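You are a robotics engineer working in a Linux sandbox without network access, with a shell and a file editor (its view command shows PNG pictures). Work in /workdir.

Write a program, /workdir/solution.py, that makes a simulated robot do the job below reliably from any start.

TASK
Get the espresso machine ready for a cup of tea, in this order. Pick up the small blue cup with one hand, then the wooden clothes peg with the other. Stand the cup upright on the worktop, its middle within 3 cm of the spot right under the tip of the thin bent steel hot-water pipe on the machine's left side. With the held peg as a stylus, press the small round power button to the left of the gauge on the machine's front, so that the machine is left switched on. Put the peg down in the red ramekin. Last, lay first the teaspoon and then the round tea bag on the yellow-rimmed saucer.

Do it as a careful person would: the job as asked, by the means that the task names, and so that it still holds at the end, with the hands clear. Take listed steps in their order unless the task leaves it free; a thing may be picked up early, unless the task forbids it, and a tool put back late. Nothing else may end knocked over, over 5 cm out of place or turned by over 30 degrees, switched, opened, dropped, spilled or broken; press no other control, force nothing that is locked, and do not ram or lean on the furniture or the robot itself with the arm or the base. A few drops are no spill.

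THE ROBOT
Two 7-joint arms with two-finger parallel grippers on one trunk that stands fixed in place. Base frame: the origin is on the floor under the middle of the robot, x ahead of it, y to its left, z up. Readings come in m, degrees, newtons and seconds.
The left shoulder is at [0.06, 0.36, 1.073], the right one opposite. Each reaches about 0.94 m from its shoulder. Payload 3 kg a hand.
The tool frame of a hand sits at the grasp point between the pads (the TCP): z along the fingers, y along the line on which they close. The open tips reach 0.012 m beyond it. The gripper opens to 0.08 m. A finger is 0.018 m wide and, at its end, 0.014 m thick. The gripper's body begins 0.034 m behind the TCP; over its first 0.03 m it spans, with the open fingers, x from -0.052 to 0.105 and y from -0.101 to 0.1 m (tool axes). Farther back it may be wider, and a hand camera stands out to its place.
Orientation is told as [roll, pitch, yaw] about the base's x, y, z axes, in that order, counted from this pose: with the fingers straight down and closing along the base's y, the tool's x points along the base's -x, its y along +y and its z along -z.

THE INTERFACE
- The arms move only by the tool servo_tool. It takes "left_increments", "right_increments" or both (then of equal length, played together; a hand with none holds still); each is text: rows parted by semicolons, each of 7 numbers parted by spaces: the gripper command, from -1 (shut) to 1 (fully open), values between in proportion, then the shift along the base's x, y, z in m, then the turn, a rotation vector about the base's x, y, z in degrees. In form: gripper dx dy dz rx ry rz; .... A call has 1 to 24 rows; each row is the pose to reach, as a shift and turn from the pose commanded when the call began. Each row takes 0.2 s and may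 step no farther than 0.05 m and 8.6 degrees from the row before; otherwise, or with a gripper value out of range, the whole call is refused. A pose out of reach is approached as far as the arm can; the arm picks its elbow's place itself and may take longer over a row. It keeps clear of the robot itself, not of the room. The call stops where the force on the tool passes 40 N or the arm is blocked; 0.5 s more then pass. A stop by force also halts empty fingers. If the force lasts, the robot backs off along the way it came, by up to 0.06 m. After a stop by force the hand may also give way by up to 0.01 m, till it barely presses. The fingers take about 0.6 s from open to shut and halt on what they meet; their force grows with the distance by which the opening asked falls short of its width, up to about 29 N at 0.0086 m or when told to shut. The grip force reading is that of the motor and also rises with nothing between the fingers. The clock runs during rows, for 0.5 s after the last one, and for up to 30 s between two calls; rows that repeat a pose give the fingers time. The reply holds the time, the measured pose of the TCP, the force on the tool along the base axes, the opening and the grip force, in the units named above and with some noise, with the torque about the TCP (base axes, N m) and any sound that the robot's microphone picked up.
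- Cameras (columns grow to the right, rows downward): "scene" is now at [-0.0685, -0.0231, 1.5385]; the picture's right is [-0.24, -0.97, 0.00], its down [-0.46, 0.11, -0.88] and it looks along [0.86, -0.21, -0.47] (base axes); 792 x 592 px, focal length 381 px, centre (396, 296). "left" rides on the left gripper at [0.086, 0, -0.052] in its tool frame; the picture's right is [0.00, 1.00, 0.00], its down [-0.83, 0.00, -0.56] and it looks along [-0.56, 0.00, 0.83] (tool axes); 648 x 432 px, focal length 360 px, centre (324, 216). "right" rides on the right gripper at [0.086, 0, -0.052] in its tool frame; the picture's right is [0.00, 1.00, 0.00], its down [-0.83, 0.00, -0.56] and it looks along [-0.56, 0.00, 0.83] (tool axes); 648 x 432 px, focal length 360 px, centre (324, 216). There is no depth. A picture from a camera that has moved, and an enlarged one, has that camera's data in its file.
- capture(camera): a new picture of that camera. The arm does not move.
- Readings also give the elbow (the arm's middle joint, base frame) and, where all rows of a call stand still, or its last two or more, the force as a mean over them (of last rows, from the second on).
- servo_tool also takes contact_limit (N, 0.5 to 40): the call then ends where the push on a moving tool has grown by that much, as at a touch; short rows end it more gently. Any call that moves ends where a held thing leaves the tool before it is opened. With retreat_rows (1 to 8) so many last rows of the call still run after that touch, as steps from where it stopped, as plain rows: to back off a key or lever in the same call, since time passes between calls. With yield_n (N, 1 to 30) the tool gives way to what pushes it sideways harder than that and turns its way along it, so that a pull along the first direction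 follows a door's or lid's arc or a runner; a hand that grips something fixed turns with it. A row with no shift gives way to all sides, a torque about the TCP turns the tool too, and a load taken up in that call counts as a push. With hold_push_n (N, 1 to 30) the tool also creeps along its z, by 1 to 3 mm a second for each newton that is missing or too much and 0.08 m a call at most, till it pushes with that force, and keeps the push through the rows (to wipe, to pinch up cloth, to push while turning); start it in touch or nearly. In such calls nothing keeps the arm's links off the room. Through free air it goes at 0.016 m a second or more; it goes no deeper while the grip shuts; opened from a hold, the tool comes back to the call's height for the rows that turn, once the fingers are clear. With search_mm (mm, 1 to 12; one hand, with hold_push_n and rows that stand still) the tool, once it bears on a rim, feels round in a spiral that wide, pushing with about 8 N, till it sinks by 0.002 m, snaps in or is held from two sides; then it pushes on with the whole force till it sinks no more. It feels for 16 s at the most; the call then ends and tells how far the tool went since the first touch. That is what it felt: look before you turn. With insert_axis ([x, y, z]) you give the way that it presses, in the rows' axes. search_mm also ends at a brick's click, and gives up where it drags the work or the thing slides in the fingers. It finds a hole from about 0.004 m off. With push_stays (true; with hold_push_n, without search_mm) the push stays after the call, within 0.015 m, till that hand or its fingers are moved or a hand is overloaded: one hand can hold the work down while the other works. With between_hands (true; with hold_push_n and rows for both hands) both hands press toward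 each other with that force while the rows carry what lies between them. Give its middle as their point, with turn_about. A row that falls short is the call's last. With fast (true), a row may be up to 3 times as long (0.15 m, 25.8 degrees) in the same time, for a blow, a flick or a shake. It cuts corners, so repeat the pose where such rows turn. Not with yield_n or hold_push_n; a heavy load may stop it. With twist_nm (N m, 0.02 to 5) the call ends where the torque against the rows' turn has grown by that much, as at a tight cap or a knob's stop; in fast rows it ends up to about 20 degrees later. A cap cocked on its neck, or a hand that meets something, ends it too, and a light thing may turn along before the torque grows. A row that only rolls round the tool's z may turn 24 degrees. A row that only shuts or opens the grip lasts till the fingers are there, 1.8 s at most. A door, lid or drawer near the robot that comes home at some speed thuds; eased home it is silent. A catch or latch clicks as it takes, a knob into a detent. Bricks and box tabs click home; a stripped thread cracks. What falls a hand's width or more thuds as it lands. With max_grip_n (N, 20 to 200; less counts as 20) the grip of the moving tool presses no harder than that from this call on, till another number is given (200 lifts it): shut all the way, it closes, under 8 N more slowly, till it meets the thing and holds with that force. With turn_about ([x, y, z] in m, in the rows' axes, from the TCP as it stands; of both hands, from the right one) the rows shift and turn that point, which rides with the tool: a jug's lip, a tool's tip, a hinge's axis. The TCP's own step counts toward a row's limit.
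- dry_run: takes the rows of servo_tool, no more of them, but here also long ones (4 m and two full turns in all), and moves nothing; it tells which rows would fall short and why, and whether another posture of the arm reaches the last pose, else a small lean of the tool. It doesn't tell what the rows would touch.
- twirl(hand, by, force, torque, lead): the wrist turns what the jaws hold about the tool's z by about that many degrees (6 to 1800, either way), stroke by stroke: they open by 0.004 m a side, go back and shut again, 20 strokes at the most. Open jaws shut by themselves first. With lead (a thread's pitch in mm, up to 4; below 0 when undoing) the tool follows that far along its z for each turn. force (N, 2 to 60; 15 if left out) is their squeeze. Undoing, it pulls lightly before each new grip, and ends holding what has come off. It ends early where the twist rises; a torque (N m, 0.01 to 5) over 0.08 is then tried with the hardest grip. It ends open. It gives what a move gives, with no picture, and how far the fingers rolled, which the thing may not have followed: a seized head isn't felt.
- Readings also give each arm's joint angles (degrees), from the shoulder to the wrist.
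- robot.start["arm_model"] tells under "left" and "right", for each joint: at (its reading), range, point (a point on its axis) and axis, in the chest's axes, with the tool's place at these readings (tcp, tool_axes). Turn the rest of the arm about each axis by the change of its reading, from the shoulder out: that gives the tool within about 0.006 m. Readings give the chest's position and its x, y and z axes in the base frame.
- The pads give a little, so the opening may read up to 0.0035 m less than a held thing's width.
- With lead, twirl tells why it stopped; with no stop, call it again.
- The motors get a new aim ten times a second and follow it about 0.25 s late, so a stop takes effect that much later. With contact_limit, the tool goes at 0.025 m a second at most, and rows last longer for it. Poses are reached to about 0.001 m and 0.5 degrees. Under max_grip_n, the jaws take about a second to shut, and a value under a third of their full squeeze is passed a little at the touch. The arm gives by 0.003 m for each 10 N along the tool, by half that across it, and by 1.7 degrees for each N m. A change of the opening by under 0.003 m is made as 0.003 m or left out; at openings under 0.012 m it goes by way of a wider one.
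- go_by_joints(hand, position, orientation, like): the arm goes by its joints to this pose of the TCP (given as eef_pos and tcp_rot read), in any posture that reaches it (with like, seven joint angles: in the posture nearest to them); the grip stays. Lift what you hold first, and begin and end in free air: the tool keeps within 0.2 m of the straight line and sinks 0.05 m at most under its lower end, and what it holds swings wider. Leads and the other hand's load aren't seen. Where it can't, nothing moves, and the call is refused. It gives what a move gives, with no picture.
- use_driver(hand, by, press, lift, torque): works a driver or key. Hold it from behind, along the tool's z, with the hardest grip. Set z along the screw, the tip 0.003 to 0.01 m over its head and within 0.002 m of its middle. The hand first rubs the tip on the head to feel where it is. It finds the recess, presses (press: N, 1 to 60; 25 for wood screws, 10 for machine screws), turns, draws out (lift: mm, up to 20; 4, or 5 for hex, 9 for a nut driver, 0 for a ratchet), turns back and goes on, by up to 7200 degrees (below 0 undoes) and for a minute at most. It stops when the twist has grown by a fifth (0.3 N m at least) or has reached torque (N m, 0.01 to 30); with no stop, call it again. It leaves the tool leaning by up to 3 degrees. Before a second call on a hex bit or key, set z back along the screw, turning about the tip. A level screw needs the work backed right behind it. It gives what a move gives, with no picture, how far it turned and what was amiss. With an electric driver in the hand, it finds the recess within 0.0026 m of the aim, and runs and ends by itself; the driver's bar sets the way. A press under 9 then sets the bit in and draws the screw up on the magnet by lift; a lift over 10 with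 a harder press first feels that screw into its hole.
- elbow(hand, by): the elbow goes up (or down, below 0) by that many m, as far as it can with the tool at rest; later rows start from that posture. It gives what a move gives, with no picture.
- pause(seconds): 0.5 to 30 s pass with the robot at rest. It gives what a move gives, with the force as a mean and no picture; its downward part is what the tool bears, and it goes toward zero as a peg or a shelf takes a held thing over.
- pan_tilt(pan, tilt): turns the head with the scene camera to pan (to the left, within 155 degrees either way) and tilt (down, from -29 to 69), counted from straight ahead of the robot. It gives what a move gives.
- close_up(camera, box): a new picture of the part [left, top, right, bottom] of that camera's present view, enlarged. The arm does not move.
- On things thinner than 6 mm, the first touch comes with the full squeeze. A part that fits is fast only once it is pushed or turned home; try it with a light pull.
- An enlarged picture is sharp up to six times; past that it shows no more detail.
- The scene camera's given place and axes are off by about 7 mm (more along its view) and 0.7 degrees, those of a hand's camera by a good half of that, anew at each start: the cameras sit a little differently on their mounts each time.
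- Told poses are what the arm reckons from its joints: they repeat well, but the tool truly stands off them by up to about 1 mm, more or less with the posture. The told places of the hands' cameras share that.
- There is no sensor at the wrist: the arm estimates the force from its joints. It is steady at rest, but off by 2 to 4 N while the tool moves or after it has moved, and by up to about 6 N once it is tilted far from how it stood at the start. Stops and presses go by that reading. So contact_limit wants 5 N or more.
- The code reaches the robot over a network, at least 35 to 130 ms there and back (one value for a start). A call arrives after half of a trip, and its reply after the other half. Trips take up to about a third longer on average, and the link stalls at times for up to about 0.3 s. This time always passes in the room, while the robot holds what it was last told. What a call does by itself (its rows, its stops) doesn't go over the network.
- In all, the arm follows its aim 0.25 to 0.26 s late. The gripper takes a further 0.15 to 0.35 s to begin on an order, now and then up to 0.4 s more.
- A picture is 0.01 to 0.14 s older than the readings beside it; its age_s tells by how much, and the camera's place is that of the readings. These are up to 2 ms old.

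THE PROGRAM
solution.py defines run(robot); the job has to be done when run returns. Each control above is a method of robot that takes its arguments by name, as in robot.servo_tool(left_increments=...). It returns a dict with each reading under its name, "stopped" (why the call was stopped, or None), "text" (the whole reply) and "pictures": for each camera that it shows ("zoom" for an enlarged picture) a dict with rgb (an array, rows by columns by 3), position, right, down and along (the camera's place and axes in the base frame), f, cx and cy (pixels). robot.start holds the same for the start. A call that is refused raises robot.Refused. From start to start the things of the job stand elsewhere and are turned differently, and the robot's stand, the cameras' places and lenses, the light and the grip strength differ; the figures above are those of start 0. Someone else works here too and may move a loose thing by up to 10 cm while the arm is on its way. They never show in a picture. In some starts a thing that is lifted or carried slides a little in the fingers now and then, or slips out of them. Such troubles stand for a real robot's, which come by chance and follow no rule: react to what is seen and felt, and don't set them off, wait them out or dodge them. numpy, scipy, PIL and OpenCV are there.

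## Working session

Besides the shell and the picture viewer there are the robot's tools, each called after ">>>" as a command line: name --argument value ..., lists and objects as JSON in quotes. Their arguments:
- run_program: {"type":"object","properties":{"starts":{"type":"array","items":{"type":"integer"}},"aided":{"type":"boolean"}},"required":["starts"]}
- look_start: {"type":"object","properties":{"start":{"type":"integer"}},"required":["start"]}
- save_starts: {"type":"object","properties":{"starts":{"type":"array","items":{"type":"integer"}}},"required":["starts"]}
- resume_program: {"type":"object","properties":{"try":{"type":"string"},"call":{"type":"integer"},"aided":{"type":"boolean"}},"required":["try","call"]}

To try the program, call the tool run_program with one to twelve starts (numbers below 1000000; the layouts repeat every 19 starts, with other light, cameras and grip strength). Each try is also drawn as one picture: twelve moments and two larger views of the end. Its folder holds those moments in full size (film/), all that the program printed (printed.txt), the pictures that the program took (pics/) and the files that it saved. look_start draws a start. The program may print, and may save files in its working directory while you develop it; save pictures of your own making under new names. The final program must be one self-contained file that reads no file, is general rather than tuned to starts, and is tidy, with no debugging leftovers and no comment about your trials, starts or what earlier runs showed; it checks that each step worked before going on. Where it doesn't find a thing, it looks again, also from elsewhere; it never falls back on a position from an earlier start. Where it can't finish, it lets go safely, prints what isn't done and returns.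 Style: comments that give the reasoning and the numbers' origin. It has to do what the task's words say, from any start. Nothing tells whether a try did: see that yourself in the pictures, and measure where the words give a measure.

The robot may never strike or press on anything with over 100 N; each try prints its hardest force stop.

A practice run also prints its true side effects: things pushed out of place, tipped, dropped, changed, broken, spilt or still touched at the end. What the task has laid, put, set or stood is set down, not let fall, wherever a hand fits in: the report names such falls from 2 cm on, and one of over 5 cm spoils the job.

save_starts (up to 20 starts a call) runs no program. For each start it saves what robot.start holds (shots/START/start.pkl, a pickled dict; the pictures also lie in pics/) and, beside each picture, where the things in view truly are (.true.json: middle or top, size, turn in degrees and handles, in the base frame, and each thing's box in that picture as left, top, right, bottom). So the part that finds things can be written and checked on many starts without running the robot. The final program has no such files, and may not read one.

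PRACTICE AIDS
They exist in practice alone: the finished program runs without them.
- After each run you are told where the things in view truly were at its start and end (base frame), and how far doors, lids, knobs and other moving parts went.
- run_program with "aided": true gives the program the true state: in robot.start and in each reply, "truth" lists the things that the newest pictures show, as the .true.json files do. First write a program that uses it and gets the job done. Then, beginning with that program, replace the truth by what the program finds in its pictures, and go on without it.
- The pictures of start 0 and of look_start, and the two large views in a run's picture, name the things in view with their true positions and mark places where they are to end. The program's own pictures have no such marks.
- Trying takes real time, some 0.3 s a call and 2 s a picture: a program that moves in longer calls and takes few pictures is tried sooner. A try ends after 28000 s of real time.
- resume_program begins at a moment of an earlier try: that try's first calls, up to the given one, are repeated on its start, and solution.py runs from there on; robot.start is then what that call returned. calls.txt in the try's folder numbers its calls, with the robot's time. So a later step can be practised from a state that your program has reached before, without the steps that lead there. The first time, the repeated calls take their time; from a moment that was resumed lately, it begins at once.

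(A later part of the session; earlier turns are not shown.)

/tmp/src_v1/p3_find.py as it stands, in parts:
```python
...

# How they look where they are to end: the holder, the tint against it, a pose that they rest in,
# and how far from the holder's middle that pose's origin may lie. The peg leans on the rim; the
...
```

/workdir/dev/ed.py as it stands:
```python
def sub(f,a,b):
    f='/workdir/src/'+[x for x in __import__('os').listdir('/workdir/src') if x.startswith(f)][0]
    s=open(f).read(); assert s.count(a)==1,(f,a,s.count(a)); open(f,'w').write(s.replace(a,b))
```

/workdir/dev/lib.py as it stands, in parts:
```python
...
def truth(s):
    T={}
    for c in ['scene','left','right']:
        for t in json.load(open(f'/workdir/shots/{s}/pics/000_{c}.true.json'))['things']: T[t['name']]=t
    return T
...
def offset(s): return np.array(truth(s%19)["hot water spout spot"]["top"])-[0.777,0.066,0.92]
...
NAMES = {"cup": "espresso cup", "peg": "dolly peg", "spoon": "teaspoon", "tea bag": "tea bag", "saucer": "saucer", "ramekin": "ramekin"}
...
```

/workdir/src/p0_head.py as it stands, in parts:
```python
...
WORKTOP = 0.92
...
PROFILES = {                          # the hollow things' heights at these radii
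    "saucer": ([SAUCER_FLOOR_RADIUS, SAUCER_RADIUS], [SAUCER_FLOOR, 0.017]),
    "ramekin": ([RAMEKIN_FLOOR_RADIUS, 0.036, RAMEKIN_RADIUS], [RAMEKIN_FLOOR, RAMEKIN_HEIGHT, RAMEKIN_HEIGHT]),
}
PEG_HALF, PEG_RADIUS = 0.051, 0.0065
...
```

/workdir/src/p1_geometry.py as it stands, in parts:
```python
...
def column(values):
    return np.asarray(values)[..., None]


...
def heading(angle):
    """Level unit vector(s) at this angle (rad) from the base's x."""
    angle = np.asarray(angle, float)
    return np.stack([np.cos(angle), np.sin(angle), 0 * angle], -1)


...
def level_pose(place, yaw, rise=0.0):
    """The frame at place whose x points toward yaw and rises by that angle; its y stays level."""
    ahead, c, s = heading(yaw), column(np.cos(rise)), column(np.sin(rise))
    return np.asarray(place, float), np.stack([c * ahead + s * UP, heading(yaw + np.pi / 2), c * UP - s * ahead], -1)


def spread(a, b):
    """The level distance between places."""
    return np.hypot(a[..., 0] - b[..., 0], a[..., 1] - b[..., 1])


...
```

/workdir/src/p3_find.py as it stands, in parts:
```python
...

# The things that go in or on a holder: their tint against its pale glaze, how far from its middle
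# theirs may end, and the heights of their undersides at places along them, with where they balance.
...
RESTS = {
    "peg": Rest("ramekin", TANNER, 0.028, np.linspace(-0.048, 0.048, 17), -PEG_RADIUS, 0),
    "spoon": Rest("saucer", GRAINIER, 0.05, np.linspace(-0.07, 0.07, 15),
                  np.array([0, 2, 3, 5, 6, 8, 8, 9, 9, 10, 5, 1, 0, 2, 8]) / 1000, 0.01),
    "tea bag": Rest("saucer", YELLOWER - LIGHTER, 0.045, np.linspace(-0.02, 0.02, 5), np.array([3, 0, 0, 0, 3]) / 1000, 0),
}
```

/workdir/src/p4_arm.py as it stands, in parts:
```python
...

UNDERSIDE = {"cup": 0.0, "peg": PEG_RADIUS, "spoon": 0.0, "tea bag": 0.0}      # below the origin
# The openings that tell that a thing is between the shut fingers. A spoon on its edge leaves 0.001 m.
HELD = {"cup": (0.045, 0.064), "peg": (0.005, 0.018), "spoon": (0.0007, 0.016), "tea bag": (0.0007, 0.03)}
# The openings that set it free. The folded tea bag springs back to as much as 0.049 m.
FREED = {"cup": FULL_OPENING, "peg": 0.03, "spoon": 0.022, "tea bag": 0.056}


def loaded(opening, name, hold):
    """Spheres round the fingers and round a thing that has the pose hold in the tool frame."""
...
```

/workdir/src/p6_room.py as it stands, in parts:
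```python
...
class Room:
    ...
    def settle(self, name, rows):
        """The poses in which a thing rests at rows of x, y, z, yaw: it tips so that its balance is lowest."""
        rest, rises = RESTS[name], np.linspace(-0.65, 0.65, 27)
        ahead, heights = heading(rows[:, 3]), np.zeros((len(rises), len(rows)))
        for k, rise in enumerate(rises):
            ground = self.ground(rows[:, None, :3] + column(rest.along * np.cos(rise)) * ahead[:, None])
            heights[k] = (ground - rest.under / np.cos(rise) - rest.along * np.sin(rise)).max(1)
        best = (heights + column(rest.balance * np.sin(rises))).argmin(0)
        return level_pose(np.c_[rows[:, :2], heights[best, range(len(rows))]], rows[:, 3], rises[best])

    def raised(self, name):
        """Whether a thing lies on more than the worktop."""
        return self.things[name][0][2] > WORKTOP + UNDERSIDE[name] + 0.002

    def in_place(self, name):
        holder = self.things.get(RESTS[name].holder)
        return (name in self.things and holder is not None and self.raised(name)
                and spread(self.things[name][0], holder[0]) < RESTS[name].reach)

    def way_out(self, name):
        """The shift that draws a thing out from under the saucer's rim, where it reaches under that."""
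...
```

```bash
cd /workdir; cat dev/t32.py; ls runs; ls runs/011_start50 | head -60; cat runs/011_start50/printed.txt | head -30; cat dev/fake.py
```

```text
# terrain finder on the saved snaps
from lib import *
ims=[]
for run in sys.argv[1:]:
    for f in sorted(glob.glob(f'/workdir/runs/{run}/snap*.pkl')):
        n=int(f[-6:-4]); d=sn(run,n)
        if d['tag'] not in('rests','locate'): continue
        e,d,P=revive(run,n); r=e.room
        for name in RESTS:
            t=d['truth'].get(NAMES[name]); h=d['truth'].get(RESTS[name].holder)
            if not h or not t or RESTS[name].holder not in r.things: continue
            c=np.array(h['centre'])
            if shown_ok:=((np.abs(P.project(c[None])[0]-[324,216])<[280,190]).all()):
                places=grid(np.arange(-25,26)*0.004,np.arange(-25,26)*0.004,[0])+[c[0],c[1],WORKTOP]; places=places[spread(places,c)<0.1]
                t0=time.time(); ret=lambda pl,tints: np.where(column(r.ground(pl))>WORKTOP,RESTS[name].tint,tints)
                sc,pose=spot_thing(P,LOOKS[name].model,places,LOOKS[name].yaws,settle=lambda rows:r.settle(name,rows),retint=ret); dt=time.time()-t0
                far=places[spread(places,np.array(t['centre']))>0.04]
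                sc2,p2=spot_thing(P,LOOKS[name].model,far,LOOKS[name].yaws,settle=lambda rows:r.settle(name,rows),retint=ret)
                on=spread(np.array(t['centre']),c)
                if pose: print(run,n,name,'off %.3f'%on,'%.2f'%sc,'err %.0f'%(1000*spread(pose[0],np.array(t['centre']))),'z',round(pose[0][2],3),t['centre'][2],'rise %.0f'%np.degrees(np.arcsin(pose[1][2,0])),t.get('tilt'),'| other %.2f'%sc2,p2 and '%.3f'%spread(p2[0],np.array(t['centre'])),'%.1fs'%dt,flush=True)
002_start0
003_start0
004_start0
005_start6
007_start0
008_start16
008_start17
008_start2
008_start22
008_start28
008_start4
009_start1
010_start1
010_start3
010_start5
011_start39
011_start45
011_start46
011_start47
011_start49
011_start50
calls.txt
film
film.png
log.txt
pics
printed.txt
snap01.pkl
snap02.pkl
snap03.pkl
snap04.pkl
snap05.pkl
snap06.pkl
snap07.pkl
snap08.pkl
snap09.pkl
snap10.pkl
snap11.pkl
snap12.pkl
snap13.pkl
snap14.pkl
snap15.pkl
snap16.pkl
snap17.pkl
snap18.pkl
snap19.pkl
snap20.pkl
snap21.pkl
snap22.pkl
snap23.pkl
snap24.pkl
snap25.pkl
solution.py
stopped 71 stopped (right hand): the held thing left the tool; the commanded pose is now the measured one
Setback: the spoon slipped out of the fingers.
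TRUE moved spoon [ 0.808 -0.266  0.927] [0.698, -0.309, 0.937] 17
Setback: the spoon is nowhere to be seen.
glance ('spoon',) sau 0.90 3mm | ram 0.84 2mm | cup 0.91 3mm | spo* 0.85 15mm 11d WRONG | tea 1.00 1mm 1.8s
Setback: the right arm finds no way to take the spoon.
Setback: the right arm finds no way to take the spoon.
Setback: the right arm finds no way to take the spoon.
Setback: the right arm finds no way to take the spoon.
Setback: the right arm finds no way to take the spoon.
Setback: the right arm finds no way to take the spoon.
Not done: lay the teaspoon on the saucer; lay the tea bag on the saucer; put the peg in the ramekin; stand the cup under the pipe.
cpu 109
# kinematic stand-in for the robot, with ideal detectors.  python3 fake.py [-v] [-d] seed layouts...
import sys,io,contextlib,os
os.environ['OMP_NUM_THREADS']='1'; os.environ['OPENBLAS_NUM_THREADS']='1'
import lib
from lib import *
WIDTH={'cup':0.058,'peg':0.013,'spoon':0.005,'tea bag':0.004}
CLEAR=float(os.environ.get('CLEAR',0.015))
class Fake:
    class Refused(Exception): pass
    def __init__(s,n,seed,disturb):
        s.start=st=startof(n); T=truth(n); s.n=n; s.off=offset(n); s.rng=np.random.default_rng(seed*100+n)
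        s.things={k:true_pose(k,T[v]) for k,v in NAMES.items()}; s.machine=true_machine(n); s.held={}; s.inside=set(); s.on=False; s.pushed=False
        s.ch={h:Chain(st,h) for h in('left','right')}
        s.q={h:np.radians(st[h+'_joint angles']) for h in s.ch}; s.op={h:0.08 for h in s.ch}; s.t=0; s.hops=0; s.least=(1,)
        s.move_at=s.rng.integers(3,50) if disturb else -1; s.slip_at=s.rng.integers(8,60) if disturb else 1e9; s.disturb=disturb
    def room(s):
        r=Room(0.495+s.off[0],0.23+s.off[1],-0.318+s.off[1]); r.machine=s.machine; r.things={k:v for k,v in s.things.items() if k not in [x[0] for x in s.held.values()]}; return r
    def free(s,name,pose):
        r=s.room(); r.things.pop(name,None); B=[b for k,v in r.blocks().items() if k!='worktop' for b in v]+[post(r.spot,0.03,1)]
        rad={'cup':0.03,'saucer':0.07,'ramekin':0.042}.get(name)
        S=balls(((0,0,0.01),rad)) if rad else SHAPES[name]
        c=placed(pose,S[:,:3]); B2=np.array(B); B2[[i for i,b in enumerate(B) if b[2]+b[5]<0.99],5]+=0.1
        return (distance(B2,c)-S[:,3]).min()>CLEAR and (c[:,0]-S[:,3]).min()>r.front+0.005 and c[:,0].max()<r.front+0.32
    def shove(s,name,origin,reach,spin):
        for k in range(300):
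            p=origin+s.rng.uniform(0.3,1)*(reach+k*0.0003)*heading(s.rng.uniform(-4,4)); p[2]=WORKTOP+UNDERSIDE.get(name,0)
            pose=level_pose(p,bearing(s.things[name][1][:,0])+spin*s.rng.uniform(-1,1))
            if s.free(name,pose): print('  ## now',name,(p-origin).round(3),p.round(3)); s.things[name]=pose; return
    def reply(s,heard=None):
        r=dict(stopped=None,text='',time_s=round(s.t,1),heard=heard)
        for h in s.ch:
            p,R=s.ch[h].pose(s.q[h]); r[h+'_eef_pos']=p; r[h+'_tcp_rot']=Rotation.from_matrix(R@HOME).as_euler('xyz',degrees=True); r[h+'_joint angles']=np.degrees(s.q[h]); r[h+'_opening']=s.op[h]; r[h+'_ft_force']=[0,0,0]
            if h in s.held: s.things[s.held[h][0]]=compose((p,R),s.held[h][1])
        return r
    def sweep(s,h,qs):
        r=s.room(); ex=loaded(s.op[h],*s.held[h]) if h in s.held else fingers(s.op[h]); c,rad=s.ch[h].outline(qs,ex)
        for k,b in r.blocks().items():
            g=(distance(b,c)-rad).min()
            if g<s.least[0]: s.least=(round(float(g),4),k,h,round(s.t))
    def go_by_joints(s,hand,position,orientation,like):
        s.sweep(hand,np.linspace(s.q[hand],np.radians(like),30))
        s.t+=0.8+np.abs(np.array(like)-np.degrees(s.q[hand])).max()/38; s.q[hand]=np.radians(like); s.hops+=1; r=s.reply()
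        if s.hops==s.move_at:
            names=[k for k in s.room().things if k not in s.inside and not (k=='cup' and s.on) and not any(RESTS[x].holder==k for x in s.inside)]
            if names: k=s.rng.choice(names); print('  ## moved',k); s.shove(k,s.things[k][0],0.1,0.3)
        if s.hops>=s.slip_at and hand in s.held and s.held[hand][0]!='cup':
            k=s.held.pop(hand)[0]; print('  ## slipped',k); s.shove(k,s.things[k][0],0.04,1.5); s.op[hand]=0; s.slip_at=1e9; r=s.reply(); r['stopped']='the held thing left the tool'
        return r
    def servo_tool(s,**k):
        heard=None
        for h in s.ch:
            if h+'_increments' in k:
                rows=np.array([r.split() for r in k[h+'_increments'].split(';')],float); p,R=s.ch[h].pose(s.q[h]); q=s.q[h][None]
                st=np.diff(np.r_[np.zeros((1,7)),rows],axis=0)
                if len(rows)>24 or np.linalg.norm(st[:,1:4],axis=1).max()>0.05 or np.linalg.norm(st[:,4:],axis=1).max()>8.6: raise s.Refused('rows')
                for r in rows: q,m=s.ch[h].solve((p+r[1:4])[None],(turn(np.radians(r[4:]),1.0)@R)[None],q,5); s.t+=0.2+('contact_limit' in k)*0.6
                if m[0]>0.002: print('   SHORT',m)
                s.q[h]=q[0]; o=(rows[-1,0]+1)*0.04; s.t+=0.5; pose=s.ch[h].pose(s.q[h]); s.reply()
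                if o<0.001 and h not in s.held and s.op[h]>0.001:
                    s.op[h]=0
                    for n in WIDTH:
                        if np.linalg.norm(placed(s.things[n],SHAPES[n][:,:3])-pose[0],axis=1).min()<0.022: s.held[h]=(n,compose(undo(pose),s.things[n])); s.op[h]=WIDTH[n]; s.inside.discard(n); break
                elif o>0.001:
                    s.op[h]=o
                    if h in s.held:
                        n=s.held.pop(h)[0]; p=s.things[n][0]
                        if n in RESTS and np.linalg.norm((p-s.things[RESTS[n].holder][0])[:2])<0.04: s.inside.add(n)
                        else: s.things[n]=level_pose([*p[:2],WORKTOP+UNDERSIDE[n]],bearing(s.things[n][1][:,0]))
                if s.held.get(h,[0])[0]=='peg':
                    tips=placed(undo(s.machine),placed(s.things['peg'],np.array([X,-X])*PEG_HALF))-BUTTON
                    now=any(t[1]>0.001 and np.hypot(t[0],t[2])<0.01 for t in tips)
                    if now and not s.pushed: s.on=not s.on; heard='click'
                    s.pushed=now
        return s.reply(heard)
    def pan_tilt(s,**k): return s.reply()
    def capture(s,camera):
        p,R=s.ch[camera].pose(s.q[camera]); A=R@CAMERA_AXES; s.t+=0.1
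        return dict(pictures={camera:dict(rgb=None,position=p+R@CAMERA_AT,right=A[:,0],down=A[:,1],along=A[:,2],f=360,cx=324,cy=216)})
def shown(P,pts):
    px=P.project(pts); ok=(px>0).all(1)&(px<[648,432]).all(1)&((pts-P.position)@P.axes[:,2]>0.02)
    if len(P.hidden):
        d=unit(pts-P.position); c=P.hidden[:,:3]-P.position; keep=c@P.axes[:,2]>P.hidden[:,3]+0.01; c=c[keep]
        ok&=~((np.linalg.norm(np.cross(d[:,None],c),axis=-1)<P.hidden[keep,3])).any(1)
    return ok.mean()
def f_spot(P,model,places,yaws,rise=0,count=8):
    if model is panel_edges: return (0.9,W.machine) if shown(P,placed(W.machine,model(UP)[:,:3]))>0.6 else (0,None)
    n=[k for k,l in LOOKS.items() if l.model is model][0]; pose=W.things[n]
    if not len(places) or n in W.inside or n in [x[0] for x in W.held.values()] or np.linalg.norm(places-pose[0],axis=1).min()>0.008: return 0,None
    return min(1,1.5*shown(P,placed(pose,model(P.sight(pose[0])@pose[1])[:,:3])))*0.92,(pose[0]+W.rng.normal(0,0.001,3)*[1,1,0],pose[1])
lib.spot_thing=f_spot
lib.spot_resting=lambda P,n,m: W.things[n] if n in W.inside and shown(P,placed(W.things[n],SHAPES[n][:,:3]))>0.5 else None
lib.handle_pose=lambda P,place:(place,W.things['cup'][1]) if P.sight(place)[2]>0.6 else None
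lib.peg_hold=lambda P,tool,hold: W.held['left'][1]
lib.lamp_glow=lambda P,m: 1 if W.on else -1
lib.border=lambda pics,first,last,out,offs: 0.485+W.off[0] if out[0] else 0.23+W.off[1] if out[1]>0 else -0.325+W.off[1]
lib.calibrate=lambda pads,panels=(),machine=(0,0,0):(np.zeros(6),W.machine)
class J(Job):
    def plan(self,arm,space,propose,bounds,purpose,**o):
        plan=super().plan(arm,space,propose,bounds,purpose,**o); print('  plan',arm.side,purpose,plan.choice.round(2),plan.poses[0][0].round(2),np.degrees(plan.postures[0]).round()); return plan
def one(n,seed,disturb,verbose=False):
    global W
    W=Fake(n,seed,disturb); t=time.process_time(); out=io.StringIO()
    with contextlib.redirect_stdout(out):
        j=J(W); j.rng=np.random.default_rng(seed)
        try: j.run()
        except Exception:
            import traceback; print('CRASH',traceback.format_exc())
    txt=out.getvalue(); open(f'/tmp/fake_{n}_{seed}.txt','w').write(txt)
    ok=W.on and len(W.inside)==3 and np.linalg.norm((W.things['cup'][0]-W.room().spot)[:2])<0.025 and 'All done' in txt
    notes=[l.replace('Setback: ','').replace('the ','') for l in txt.splitlines() if l.startswith(('Setback','Not done','CRASH','  ## m','  ## s')) or 'SHORT' in l]
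    import collections
    print(txt if verbose else '',n,seed,'ok' if ok else 'FAIL','t',round(W.t),'cpu',round(time.process_time()-t),W.least if W.least[0]<0.002 else '',' | '.join(f'{k}'+(f' x{v}' if v>1 else '') for k,v in collections.Counter(notes).items()),flush=True)
if __name__=='__main__':
    a=[x for x in sys.argv[1:] if x[0]!='-']
    for n in a[1:]: one(int(n),int(a[0]),'-d' in sys.argv,'-v' in sys.argv)
```

View /workdir/runs/011_start50/film.png

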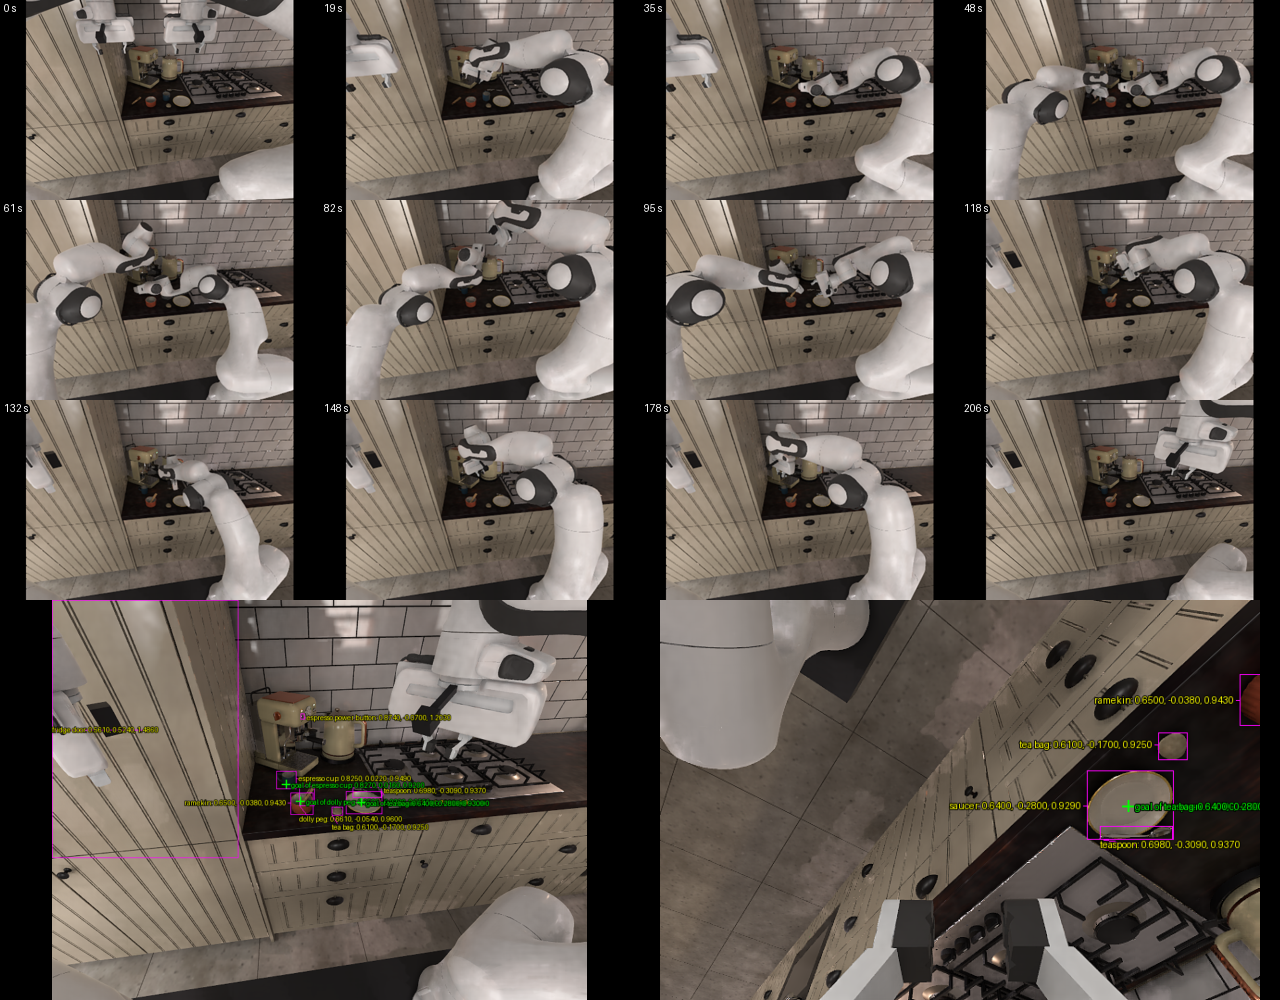

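```bash
cd /workdir; sed -n 1,200p runs/011_start50/log.txt | cut -c1-190 | tail -62; python3 -c "
import sys; sys.path.insert(0,'dev')
from lib import *
for s in range(19):
    T=truth(s); o=offset(s)
    print(s,' '.join('%s(%.2f,%.2f)'%(k[:3],*(np.array(T[v]['centre'])-o)[:2]) for k,v in NAMES.items()))
print([ (k,np.round(np.array(v.get('centre',v.get('top',[0,0,0])))-offset(0),2).tolist()) for k,v in truth(0).items()])
"
```

```text
   panel 0.94
   machine err [0.4 1.7 0. ] 0.5
   peg hold 0.66 [0.0002 0.     0.0019]
   lamp 1.0
DONE switch the machine on 87.7
  plan left put the peg down [ 2.205  0.612 -0.093] gap 0.0080 q [ 24.  28.  12. 104.  13.  20. -31.] 0.6s
 snap 10 call 50 t 95.4 right ['look', 'approach']
   peg hold 0.56 [ 0.0032 -0.0009  0.0131]
   glance ('ramekin',) sau 0.34 - | sau* 0.34 - | ram 0.94 2mm | cup* 0.36 - | spo* 0.37 - | tea 1.00 1mm 0.5s
 snap 11 call 57 t 107.4 right ['rests', 'deliver']
   glance ('ramekin',) sau 0.34 - | sau* 0.34 - | ram 0.88 1mm | cup* 0.16 - | spo* 0.36 - | tea 1.00 1mm 0.6s
   resting peg 0.67 0.024
 snap 12 call 60 t 112.7 right ['rests', 'deliver']
   glance ('ramekin',) sau 0.34 - | sau* 0.34 - | ram 0.89 1mm | cup* 0.30 - | spo* 0.37 - | tea 1.00 1mm 0.7s
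   resting peg 0.63 0.004
DONE put the peg in the ramekin 112.7
  plan right take the spoon [ 0.006 -0.143 -0.003  0.022  0.984  0.002  0.846  0.086] gap 0.0267 q [ 24.  51. -24.  65.  11.  69. -78.] 1.6s
 snap 13 call 65 t 123.8 right ['approach', 'take']
   glance ('spoon',) sau 0.48 - | sau* 0.48 - | ram* 0.19 - | spo 1.00 2mm -0d | tea* 0.30 - 0.2s
  took spoon 0.005
  plan right put the spoon down [0.837 0.317] gap 0.0422 q [ 27.  16. -17. 116.  -1.  55. -38.] 0.6s
   stopped 71 stopped (right hand): the held thing left the tool; the commanded pose is now the measured one
Setback: the spoon slipped out of the fingers.
 snap 14 call 73 t 136.4 right ['rests', 'deliver']
   TRUE moved spoon [ 0.808 -0.266  0.927] [0.698, -0.309, 0.937] 17
   glance ('saucer',) sau 0.98 0mm | ram 0.28 - | ram* 0.27 - | tea 1.00 1mm 0.1s
   resting spoon 0.27 0.038
 snap 15 call 75 t 138.9 right ['rests', 'deliver']
   glance ('saucer',) sau 0.97 0mm | ram* 0.19 - | tea 0.99 1mm 0.1s
   resting spoon 0.28 0.039
 snap 16 call 77 t 141.2 right ['rests', 'deliver']
   glance ('saucer',) sau 0.99 0mm | ram 0.45 - | ram* 0.45 - | tea 1.00 1mm 0.2s
   resting spoon 0.27 0.036
 snap 17 call 79 t 143.5 right ['locate', 'take']
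   glance ('spoon',) sau 0.99 0mm | ram 0.64 2mm | cup 0.41 - | cup* 0.41 - | spo* 0.62 - | tea 1.00 2mm 1.5s
 snap 18 call 82 t 150.8 right ['locate', 'take']
   glance ('spoon',) sau 0.94 1mm | ram 0.72 1mm | cup 0.95 3mm | spo* 0.56 - | tea 1.00 0mm 1.5s
 snap 19 call 85 t 157.5 right ['locate', 'take']
   glance ('spoon',) sau 0.98 1mm | ram 0.74 3mm | cup* 0.25 - | spo* 0.56 - | tea 1.00 1mm 1.5s
 snap 20 call 87 t 161.2 right ['locate', 'take']
   glance ('spoon',) sau 0.91 2mm | ram 0.82 2mm | cup 0.81 4mm | spo* 0.51 - | tea 1.00 1mm 1.6s
Setback: the spoon is nowhere to be seen.
 snap 21 call 88 t 161.2 right ['rests', 'deliver']
   glance ('saucer',) sau 0.89 1mm | ram 0.81 2mm | cup 0.80 3mm | tea 1.00 1mm 0.1s
   resting spoon 0.37 0.02
 snap 22 call 90 t 165.4 right ['rests', 'deliver']
   glance ('saucer',) sau 0.98 1mm | tea 1.00 1mm 0.1s
   resting spoon 0.21 0.038
 snap 23 call 92 t 167.7 right ['rests', 'deliver']
   glance ('saucer',) sau 0.99 0mm | ram 0.85 3mm | cup* 0.19 - | tea 1.00 2mm 0.2s
   resting spoon 0.28 0.039
 snap 24 call 94 t 170.4 right ['locate', 'take']
   glance ('spoon',) sau 0.99 1mm | ram 0.51 3mm | cup* 0.30 - | spo* 0.66 - | tea 1.00 1mm 1.7s
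 snap 25 call 97 t 177.8 right ['locate', 'take']
   glance ('spoon',) sau 0.90 3mm | ram 0.84 2mm | cup 0.91 3mm | spo* 0.85 15mm 11d WRONG | tea 1.00 1mm 1.8s
Setback: the right arm finds no way to take the spoon.
Setback: the right arm finds no way to take the spoon.
Setback: the right arm finds no way to take the spoon.
Setback: the right arm finds no way to take the spoon.
Setback: the right arm finds no way to take the spoon.
Setback: the right arm finds no way to take the spoon.
Not done: lay the teaspoon on the saucer; lay the tea bag on the saucer; put the peg in the ramekin; stand the cup under the pipe.
0 cup(0.65,-0.10) peg(0.62,0.16) spo(0.72,-0.22) tea(0.56,-0.12) sau(0.59,-0.23) ram(0.65,0.01)
1 cup(0.70,-0.11) peg(0.60,0.15) spo(0.72,-0.24) tea(0.56,-0.12) sau(0.59,-0.23) ram(0.57,0.02)
2 cup(0.68,-0.01) peg(0.71,0.16) spo(0.75,-0.22) tea(0.56,-0.12) sau(0.59,-0.23) ram(0.53,0.15)
3 cup(0.69,0.02) peg(0.70,0.13) spo(0.78,-0.23) tea(0.56,-0.12) sau(0.59,-0.23) ram(0.53,0.11)
4 cup(0.68,-0.11) peg(0.66,0.12) spo(0.77,-0.22) tea(0.56,-0.12) sau(0.59,-0.23) ram(0.57,-0.02)
5 cup(0.77,-0.16) peg(0.68,0.09) spo(0.76,-0.22) tea(0.56,-0.12) sau(0.59,-0.23) ram(0.58,-0.01)
6 cup(0.72,-0.17) peg(0.67,0.09) spo(0.75,-0.26) tea(0.56,-0.12) sau(0.59,-0.23) ram(0.56,-0.01)
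7 cup(0.68,-0.11) peg(0.66,0.10) spo(0.77,-0.25) tea(0.56,-0.12) sau(0.59,-0.23) ram(0.53,0.10)
8 cup(0.67,-0.04) peg(0.65,0.11) spo(0.76,-0.23) tea(0.56,-0.12) sau(0.55,-0.25) ram(0.53,0.06)
9 cup(0.74,-0.27) peg(0.68,0.17) spo(0.77,-0.19) tea(0.56,-0.12) sau(0.59,-0.23) ram(0.52,0.10)
10 cup(0.67,-0.07) peg(0.63,0.12) spo(0.75,-0.23) tea(0.56,-0.12) sau(0.59,-0.23) ram(0.54,0.01)
11 cup(0.70,-0.11) peg(0.60,0.15) spo(0.72,-0.24) tea(0.56,-0.12) sau(0.59,-0.23) ram(0.57,0.02)
12 cup(0.66,-0.12) peg(0.65,0.13) spo(0.76,-0.22) tea(0.56,-0.12) sau(0.59,-0.23) ram(0.60,0.01)
13 cup(0.67,-0.11) peg(0.68,0.11) spo(0.72,-0.24) tea(0.56,-0.12) sau(0.59,-0.23) ram(0.55,0.12)
14 cup(0.66,-0.11) peg(0.67,0.08) spo(0.71,-0.20) tea(0.56,-0.12) sau(0.55,-0.26) ram(0.57,0.16)
15 cup(0.68,-0.01) peg(0.69,0.13) spo(0.75,-0.18) tea(0.56,-0.12) sau(0.59,-0.23) ram(0.55,0.07)
16 cup(0.73,-0.15) peg(0.64,0.12) spo(0.77,-0.29) tea(0.56,-0.12) sau(0.59,-0.23) ram(0.65,-0.04)
17 cup(0.75,-0.28) peg(0.62,0.16) spo(0.76,-0.21) tea(0.56,-0.12) sau(0.59,-0.23) ram(0.64,-0.08)
18 cup(0.66,-0.08) peg(0.59,0.16) spo(0.74,-0.22) tea(0.56,-0.12) sau(0.56,-0.25) ram(0.54,0.03)
[('espresso cup', [0.65, -0.1, 0.95]), ('dolly peg', [0.62, 0.16, 0.93]), ('hot water spout spot', [0.78, 0.07, 0.92]), ('espresso power button', [0.82, -0.02, 1.2]), ('ramekin', [0.65, 0.01, 0.94]), ('teaspoon', [0.72, -0.22, 0.93]), ('saucer', [0.59, -0.23, 0.93]), ('tea bag', [0.56, -0.12, 0.92])]
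```

```bash
cd /workdir/dev; python3 - <<'E'
from ed import sub
s=open('/workdir/src/p3_find.py').read()
old=open('/tmp/src_v1/p3_find.py').read()
i=s.index('# The things that go in or on a holder'); j=old.index('# How they look where they are to end')
s=s[:i]+old[j:]
open('/workdir/src/p3_find.py','w').write(s)
sub('p4','''UNDERSIDE = {"cup": 0.0, "peg": PEG_RADIUS, "spoon": 0.0, "tea bag": 0.0}      # below the origin
''','''UNDERSIDE = {"cup": 0.0, "peg": PEG_RADIUS, "spoon": 0.0, "tea bag": 0.0}      # below the origin
# The flat things' lower outlines, as places along them and heights there, and where they balance.
KEELS = {
    "peg": (np.linspace(-0.048, 0.048, 17), -PEG_RADIUS, 0.0),
    "spoon": (np.linspace(-0.07, 0.07, 15), np.array([0, 2, 3, 5, 6, 8, 8, 9, 9, 10, 5, 1, 0, 2, 8]) / 1000, 0.01),
    "tea bag": (np.linspace(-0.02, 0.02, 5), np.array([3, 0, 0, 0, 3]) / 1000, 0.0),
}
''')
sub('p6','''        rest, rises = RESTS[name], np.linspace(-0.65, 0.65, 27)
        ahead, heights = heading(rows[:, 3]), np.zeros((len(rises), len(rows)))
        for k, rise in enumerate(rises):
            ground = self.ground(rows[:, None, :3] + column(rest.along * np.cos(rise)) * ahead[:, None])
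            heights[k] = (ground - rest.under / np.cos(rise) - rest.along * np.sin(rise)).max(1)
        best = (heights + column(rest.balance * np.sin(rises))).argmin(0)
        return level_pose(np.c_[rows[:, :2], heights[best, range(len(rows))]], rows[:, 3], rises[best])
''','''        (along, under, balance), rises = KEELS[name], np.linspace(-0.65, 0.65, 27)
        ahead, heights = heading(rows[:, 3]), np.zeros((len(rises), len(rows)))
        for k, rise in enumerate(rises):
            ground = self.ground(rows[:, None, :3] + column(along * np.cos(rise)) * ahead[:, None])
            heights[k] = (ground - under / np.cos(rise) - along * np.sin(rise)).max(1)
        best = (heights + column(balance * np.sin(rises))).argmin(0)
        return level_pose(np.c_[rows[:, :2], heights[best, range(len(rows))]], rows[:, 3], rises[best])

    def retint(self, name, places, tints):
        """A thing shows otherwise against the pale holders. Over the hob and the rims, which have
        edges of their own, nothing can be told."""
        tints = np.where(column(self.ground(places)) > WORKTOP, RESTS[name].tint, tints)
        tints[places[..., 1] < self.hob] = np.nan
        for holder in PROFILES.keys() & self.things.keys():
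            tints[np.abs(spread(places, self.things[holder][0]) - PROFILES[holder][0][-1] + 0.002) < BAND] = np.nan
        return tints
''')
sub('p6','''    def in_place(self, name):
        holder = self.things.get(RESTS[name].holder)
        return (name in self.things and holder is not None and self.raised(name)
                and spread(self.things[name][0], holder[0]) < RESTS[name].reach)

''','')
E
sed -i 's/ret=lambda pl,tints: np.where(column(r.ground(pl))>WORKTOP,RESTS\[name\].tint,tints)/ret=lambda pl,tints: r.retint(name,pl,tints)/; s/^ims=\[\]/import lib,os; lib.BAND=float(os.environ.get("BAND",0.006))/' t32.py
(BAND=0.006 python3 t32.py 011_start50 011_start39 011_start45 > /tmp/a.txt 2>&1 &  BAND=0.006 python3 t32.py 011_start46 011_start47 > /tmp/b.txt 2>&1; wait); cat /tmp/a.txt /tmp/b.txt | cut -c10- | sort -k3,3 -s | awk '{print}' | head -120
```

```text
50 11 peg off 0.019 0.73 err 12 z 0.963 0.96 rise -37 39 | other 0.68 0.087 1.8s
50 12 peg off 0.019 0.67 err 2 z 0.963 0.96 rise -34 39 | other 0.60 0.031 1.9s
50 18 peg off 0.019 0.66 err 4 z 0.963 0.96 rise -34 39 | other 0.61 0.040 1.9s
50 19 peg off 0.019 0.56 err 13 z 0.959 0.96 rise -32 39 | other 0.45 0.057 1.8s
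50 20 peg off 0.019 0.59 err 7 z 0.958 0.96 rise -29 39 | other 0.49 0.055 2.4s
50 21 peg off 0.019 0.59 err 7 z 0.958 0.96 rise -29 39 | other 0.51 0.055 2.3s
50 23 peg off 0.019 0.70 err 11 z 0.963 0.96 rise -34 39 | other 0.54 0.099 1.8s
50 25 peg off 0.019 0.78 err 41 z 0.956 0.96 rise 34 39 | other 0.78 0.041 1.6s
39 11 peg off 0.017 0.58 err 89 z 0.939 0.959 rise -14 37 | other 0.58 0.089 1.7s
39 12 peg off 0.017 0.71 err 4 z 0.96 0.959 rise -32 37 | other 0.62 0.030 1.9s
39 21 peg off 0.017 0.70 err 3 z 0.961 0.959 rise -34 37 | other 0.54 0.033 1.9s
39 23 peg off 0.017 0.62 err 3 z 0.96 0.959 rise -32 37 | other 0.46 0.041 1.5s
45 14 peg off 0.012 0.61 err 73 z 0.95 0.957 rise 29 34 | other 0.61 0.073 1.5s
45 15 peg off 0.012 0.66 err 4 z 0.961 0.957 rise -34 34 | other 0.47 0.084 2.0s
45 24 peg off 0.012 0.62 err 5 z 0.961 0.957 rise -34 34 | other 0.43 0.086 2.0s
46 11 peg off 0.014 0.64 err 23 z 0.958 0.959 rise -29 33 | other 0.45 0.045 1.8s
46 20 peg off 0.014 0.67 err 5 z 0.959 0.959 rise 32 33 | other 0.57 0.063 2.0s
47 11 peg off 0.013 0.67 err 66 z 0.95 0.959 rise -29 33 | other 0.67 0.066 1.9s
47 20 peg off 0.013 0.75 err 4 z 0.958 0.959 rise 29 33 | other 0.56 0.077 2.7s
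50 14 spoon off 0.065 0.92 err 1 z 0.927 0.937 rise -9 17 | other 0.61 0.120 4.7s
50 15 spoon off 0.065 0.78 err 1 z 0.929 0.937 rise -6 17 | other 0.43 0.121 4.1s
50 16 spoon off 0.065 0.95 err 2 z 0.929 0.937 rise -9 17 | other 0.53 0.144 4.2s
50 17 spoon off 0.065 0.88 err 2 z 0.929 0.937 rise -9 17 | other 0.52 0.145 3.5s
50 18 spoon off 0.065 0.63 err 56 z 0.926 0.937 rise 3 17 | other 0.63 0.056 5.3s
50 19 spoon off 0.065 0.93 err 2 z 0.927 0.937 rise -9 17 | other 0.53 0.123 5.3s
50 20 spoon off 0.065 0.98 err 1 z 0.927 0.937 rise -9 17 | other 0.51 0.167 4.8s
50 21 spoon off 0.065 0.98 err 1 z 0.927 0.937 rise -9 17 | other 0.51 0.167 5.2s
50 22 spoon off 0.065 0.92 err 2 z 0.929 0.937 rise -9 17 | other 0.51 0.144 4.5s
50 23 spoon off 0.065 0.96 err 1 z 0.929 0.937 rise -9 17 | other 0.51 0.144 3.9s
50 24 spoon off 0.065 0.98 err 1 z 0.927 0.937 rise -9 17 | other 0.54 0.143 3.1s
50 25 spoon off 0.065 0.84 err 5 z 0.927 0.937 rise -9 17 | other 0.67 0.057 3.2s
39 15 spoon off 0.019 0.74 err 1 z 0.931 0.94 rise -6 6 | other 0.50 0.080 4.1s
39 18 spoon off 0.019 0.58 err 4 z 0.928 0.94 rise -3 6 | other 0.58 0.052 4.4s
39 19 spoon off 0.019 0.64 err 1 z 0.931 0.94 rise -6 6 | other 0.56 0.060 4.4s
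39 20 spoon off 0.019 0.58 err 4 z 0.928 0.94 rise -3 6 | other 0.52 0.045 4.5s
45 18 spoon off 0.023 0.74 err 28 z 0.926 0.94 rise 0 14 | other 0.56 0.090 4.7s
45 21 spoon off 0.023 0.62 err 4 z 0.929 0.94 rise -3 14 | other 0.54 0.058 4.4s
45 22 spoon off 0.023 0.63 err 4 z 0.928 0.94 rise -3 14 | other 0.47 0.060 4.4s
45 23 spoon off 0.023 0.65 err 3 z 0.929 0.94 rise -3 14 | other 0.46 0.059 4.5s
46 14 spoon off 0.023 0.66 err 5 z 0.929 0.94 rise -3 6 | other 0.57 0.093 4.3s
46 17 spoon off 0.023 0.59 err 2 z 0.928 0.94 rise -3 6 | other 0.56 0.088 4.2s
46 18 spoon off 0.023 0.59 err 2 z 0.928 0.94 rise -3 6 | other 0.57 0.053 4.0s
46 19 spoon off 0.023 0.60 err 2 z 0.928 0.94 rise -3 6 | other 0.58 0.053 4.1s
47 14 spoon off 0.024 0.81 err 3 z 0.931 0.94 rise -6 6 | other 0.59 0.085 5.6s
47 17 spoon off 0.024 0.68 err 4 z 0.929 0.94 rise -3 6 | other 0.53 0.041 6.0s
47 18 spoon off 0.024 0.70 err 5 z 0.929 0.94 rise -3 6 | other 0.56 0.041 5.6s
47 19 spoon off 0.024 0.65 err 5 z 0.929 0.94 rise -3 6 | other 0.51 0.071 5.4s
50 14 tea bag off 0.114 0.55 err 185 z 0.931 0.925 rise -37 None | other 0.55 0.185 0.3s
50 15 tea bag off 0.114 0.57 err 180 z 0.936 0.925 rise -37 None | other 0.57 0.180 0.3s
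50 16 tea bag off 0.114 0.50 err 186 z 0.929 0.925 rise 37 None | other 0.50 0.186 0.3s
50 17 tea bag off 0.114 0.53 err 164 z 0.92 0.925 rise 0 None | other 0.53 0.164 0.3s
50 18 tea bag off 0.114 0.52 err 169 z 0.928 0.925 rise 37 None | other 0.52 0.169 0.3s
50 19 tea bag off 0.114 0.57 err 160 z 0.92 0.925 rise 0 None | other 0.57 0.160 0.3s
50 20 tea bag off 0.114 0.56 err 181 z 0.936 0.925 rise -37 None | other 0.56 0.181 0.3s
50 21 tea bag off 0.114 0.56 err 155 z 0.93 0.925 rise -37 None | other 0.56 0.155 0.3s
50 22 tea bag off 0.114 0.57 err 160 z 0.92 0.925 rise 0 None | other 0.57 0.160 0.3s
50 23 tea bag off 0.114 0.51 err 161 z 0.92 0.925 rise 0 None | other 0.51 0.161 0.2s
50 24 tea bag off 0.114 0.59 err 163 z 0.92 0.925 rise 0 None | other 0.59 0.163 0.2s
50 25 tea bag off 0.114 0.70 err 162 z 0.931 0.925 rise -37 None | other 0.70 0.162 0.2s
39 15 tea bag off 0.114 0.49 err 88 z 0.926 0.925 rise 0 None | other 0.49 0.088 0.3s
39 18 tea bag off 0.029 0.73 err 2 z 0.926 0.933 rise 0 None | other 0.49 0.097 0.3s
39 19 tea bag off 0.029 0.74 err 3 z 0.926 0.933 rise -3 None | other 0.48 0.093 0.3s
39 20 tea bag off 0.029 0.71 err 3 z 0.926 0.933 rise -3 None | other 0.50 0.093 0.3s
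45 18 tea bag off 0.114 0.58 err 81 z 0.927 0.925 rise -6 None | other 0.58 0.081 0.3s
45 21 tea bag off 0.031 0.82 err 1 z 0.926 0.933 rise 0 None | other 0.47 0.057 0.3s
45 22 tea bag off 0.031 0.83 err 1 z 0.926 0.933 rise 0 None | other 0.47 0.087 0.3s
45 23 tea bag off 0.031 0.84 err 1 z 0.926 0.933 rise 0 None | other 0.47 0.056 0.3s
46 14 tea bag off 0.129 0.46 err 102 z 0.926 0.925 rise 0 None | other 0.46 0.102 0.3s
46 17 tea bag off 0.029 0.76 err 3 z 0.926 0.933 rise 0 None | other 0.46 0.072 0.3s
46 18 tea bag off 0.029 0.76 err 3 z 0.926 0.933 rise 0 None | other 0.47 0.073 0.3s
46 19 tea bag off 0.029 0.76 err 3 z 0.926 0.933 rise 0 None | other 0.47 0.082 0.3s
47 14 tea bag off 0.114 0.39 err 139 z 0.927 0.925 rise -6 None | other 0.39 0.139 0.3s
47 17 tea bag off 0.032 0.69 err 2 z 0.926 0.933 rise 0 None | other 0.52 0.058 0.5s
47 18 tea bag off 0.032 0.68 err 2 z 0.926 0.933 rise 0 None | other 0.43 0.091 0.4s
47 19 tea bag off 0.032 0.65 err 2 z 0.926 0.933 rise 0 None | other 0.47 0.090 0.5s
```

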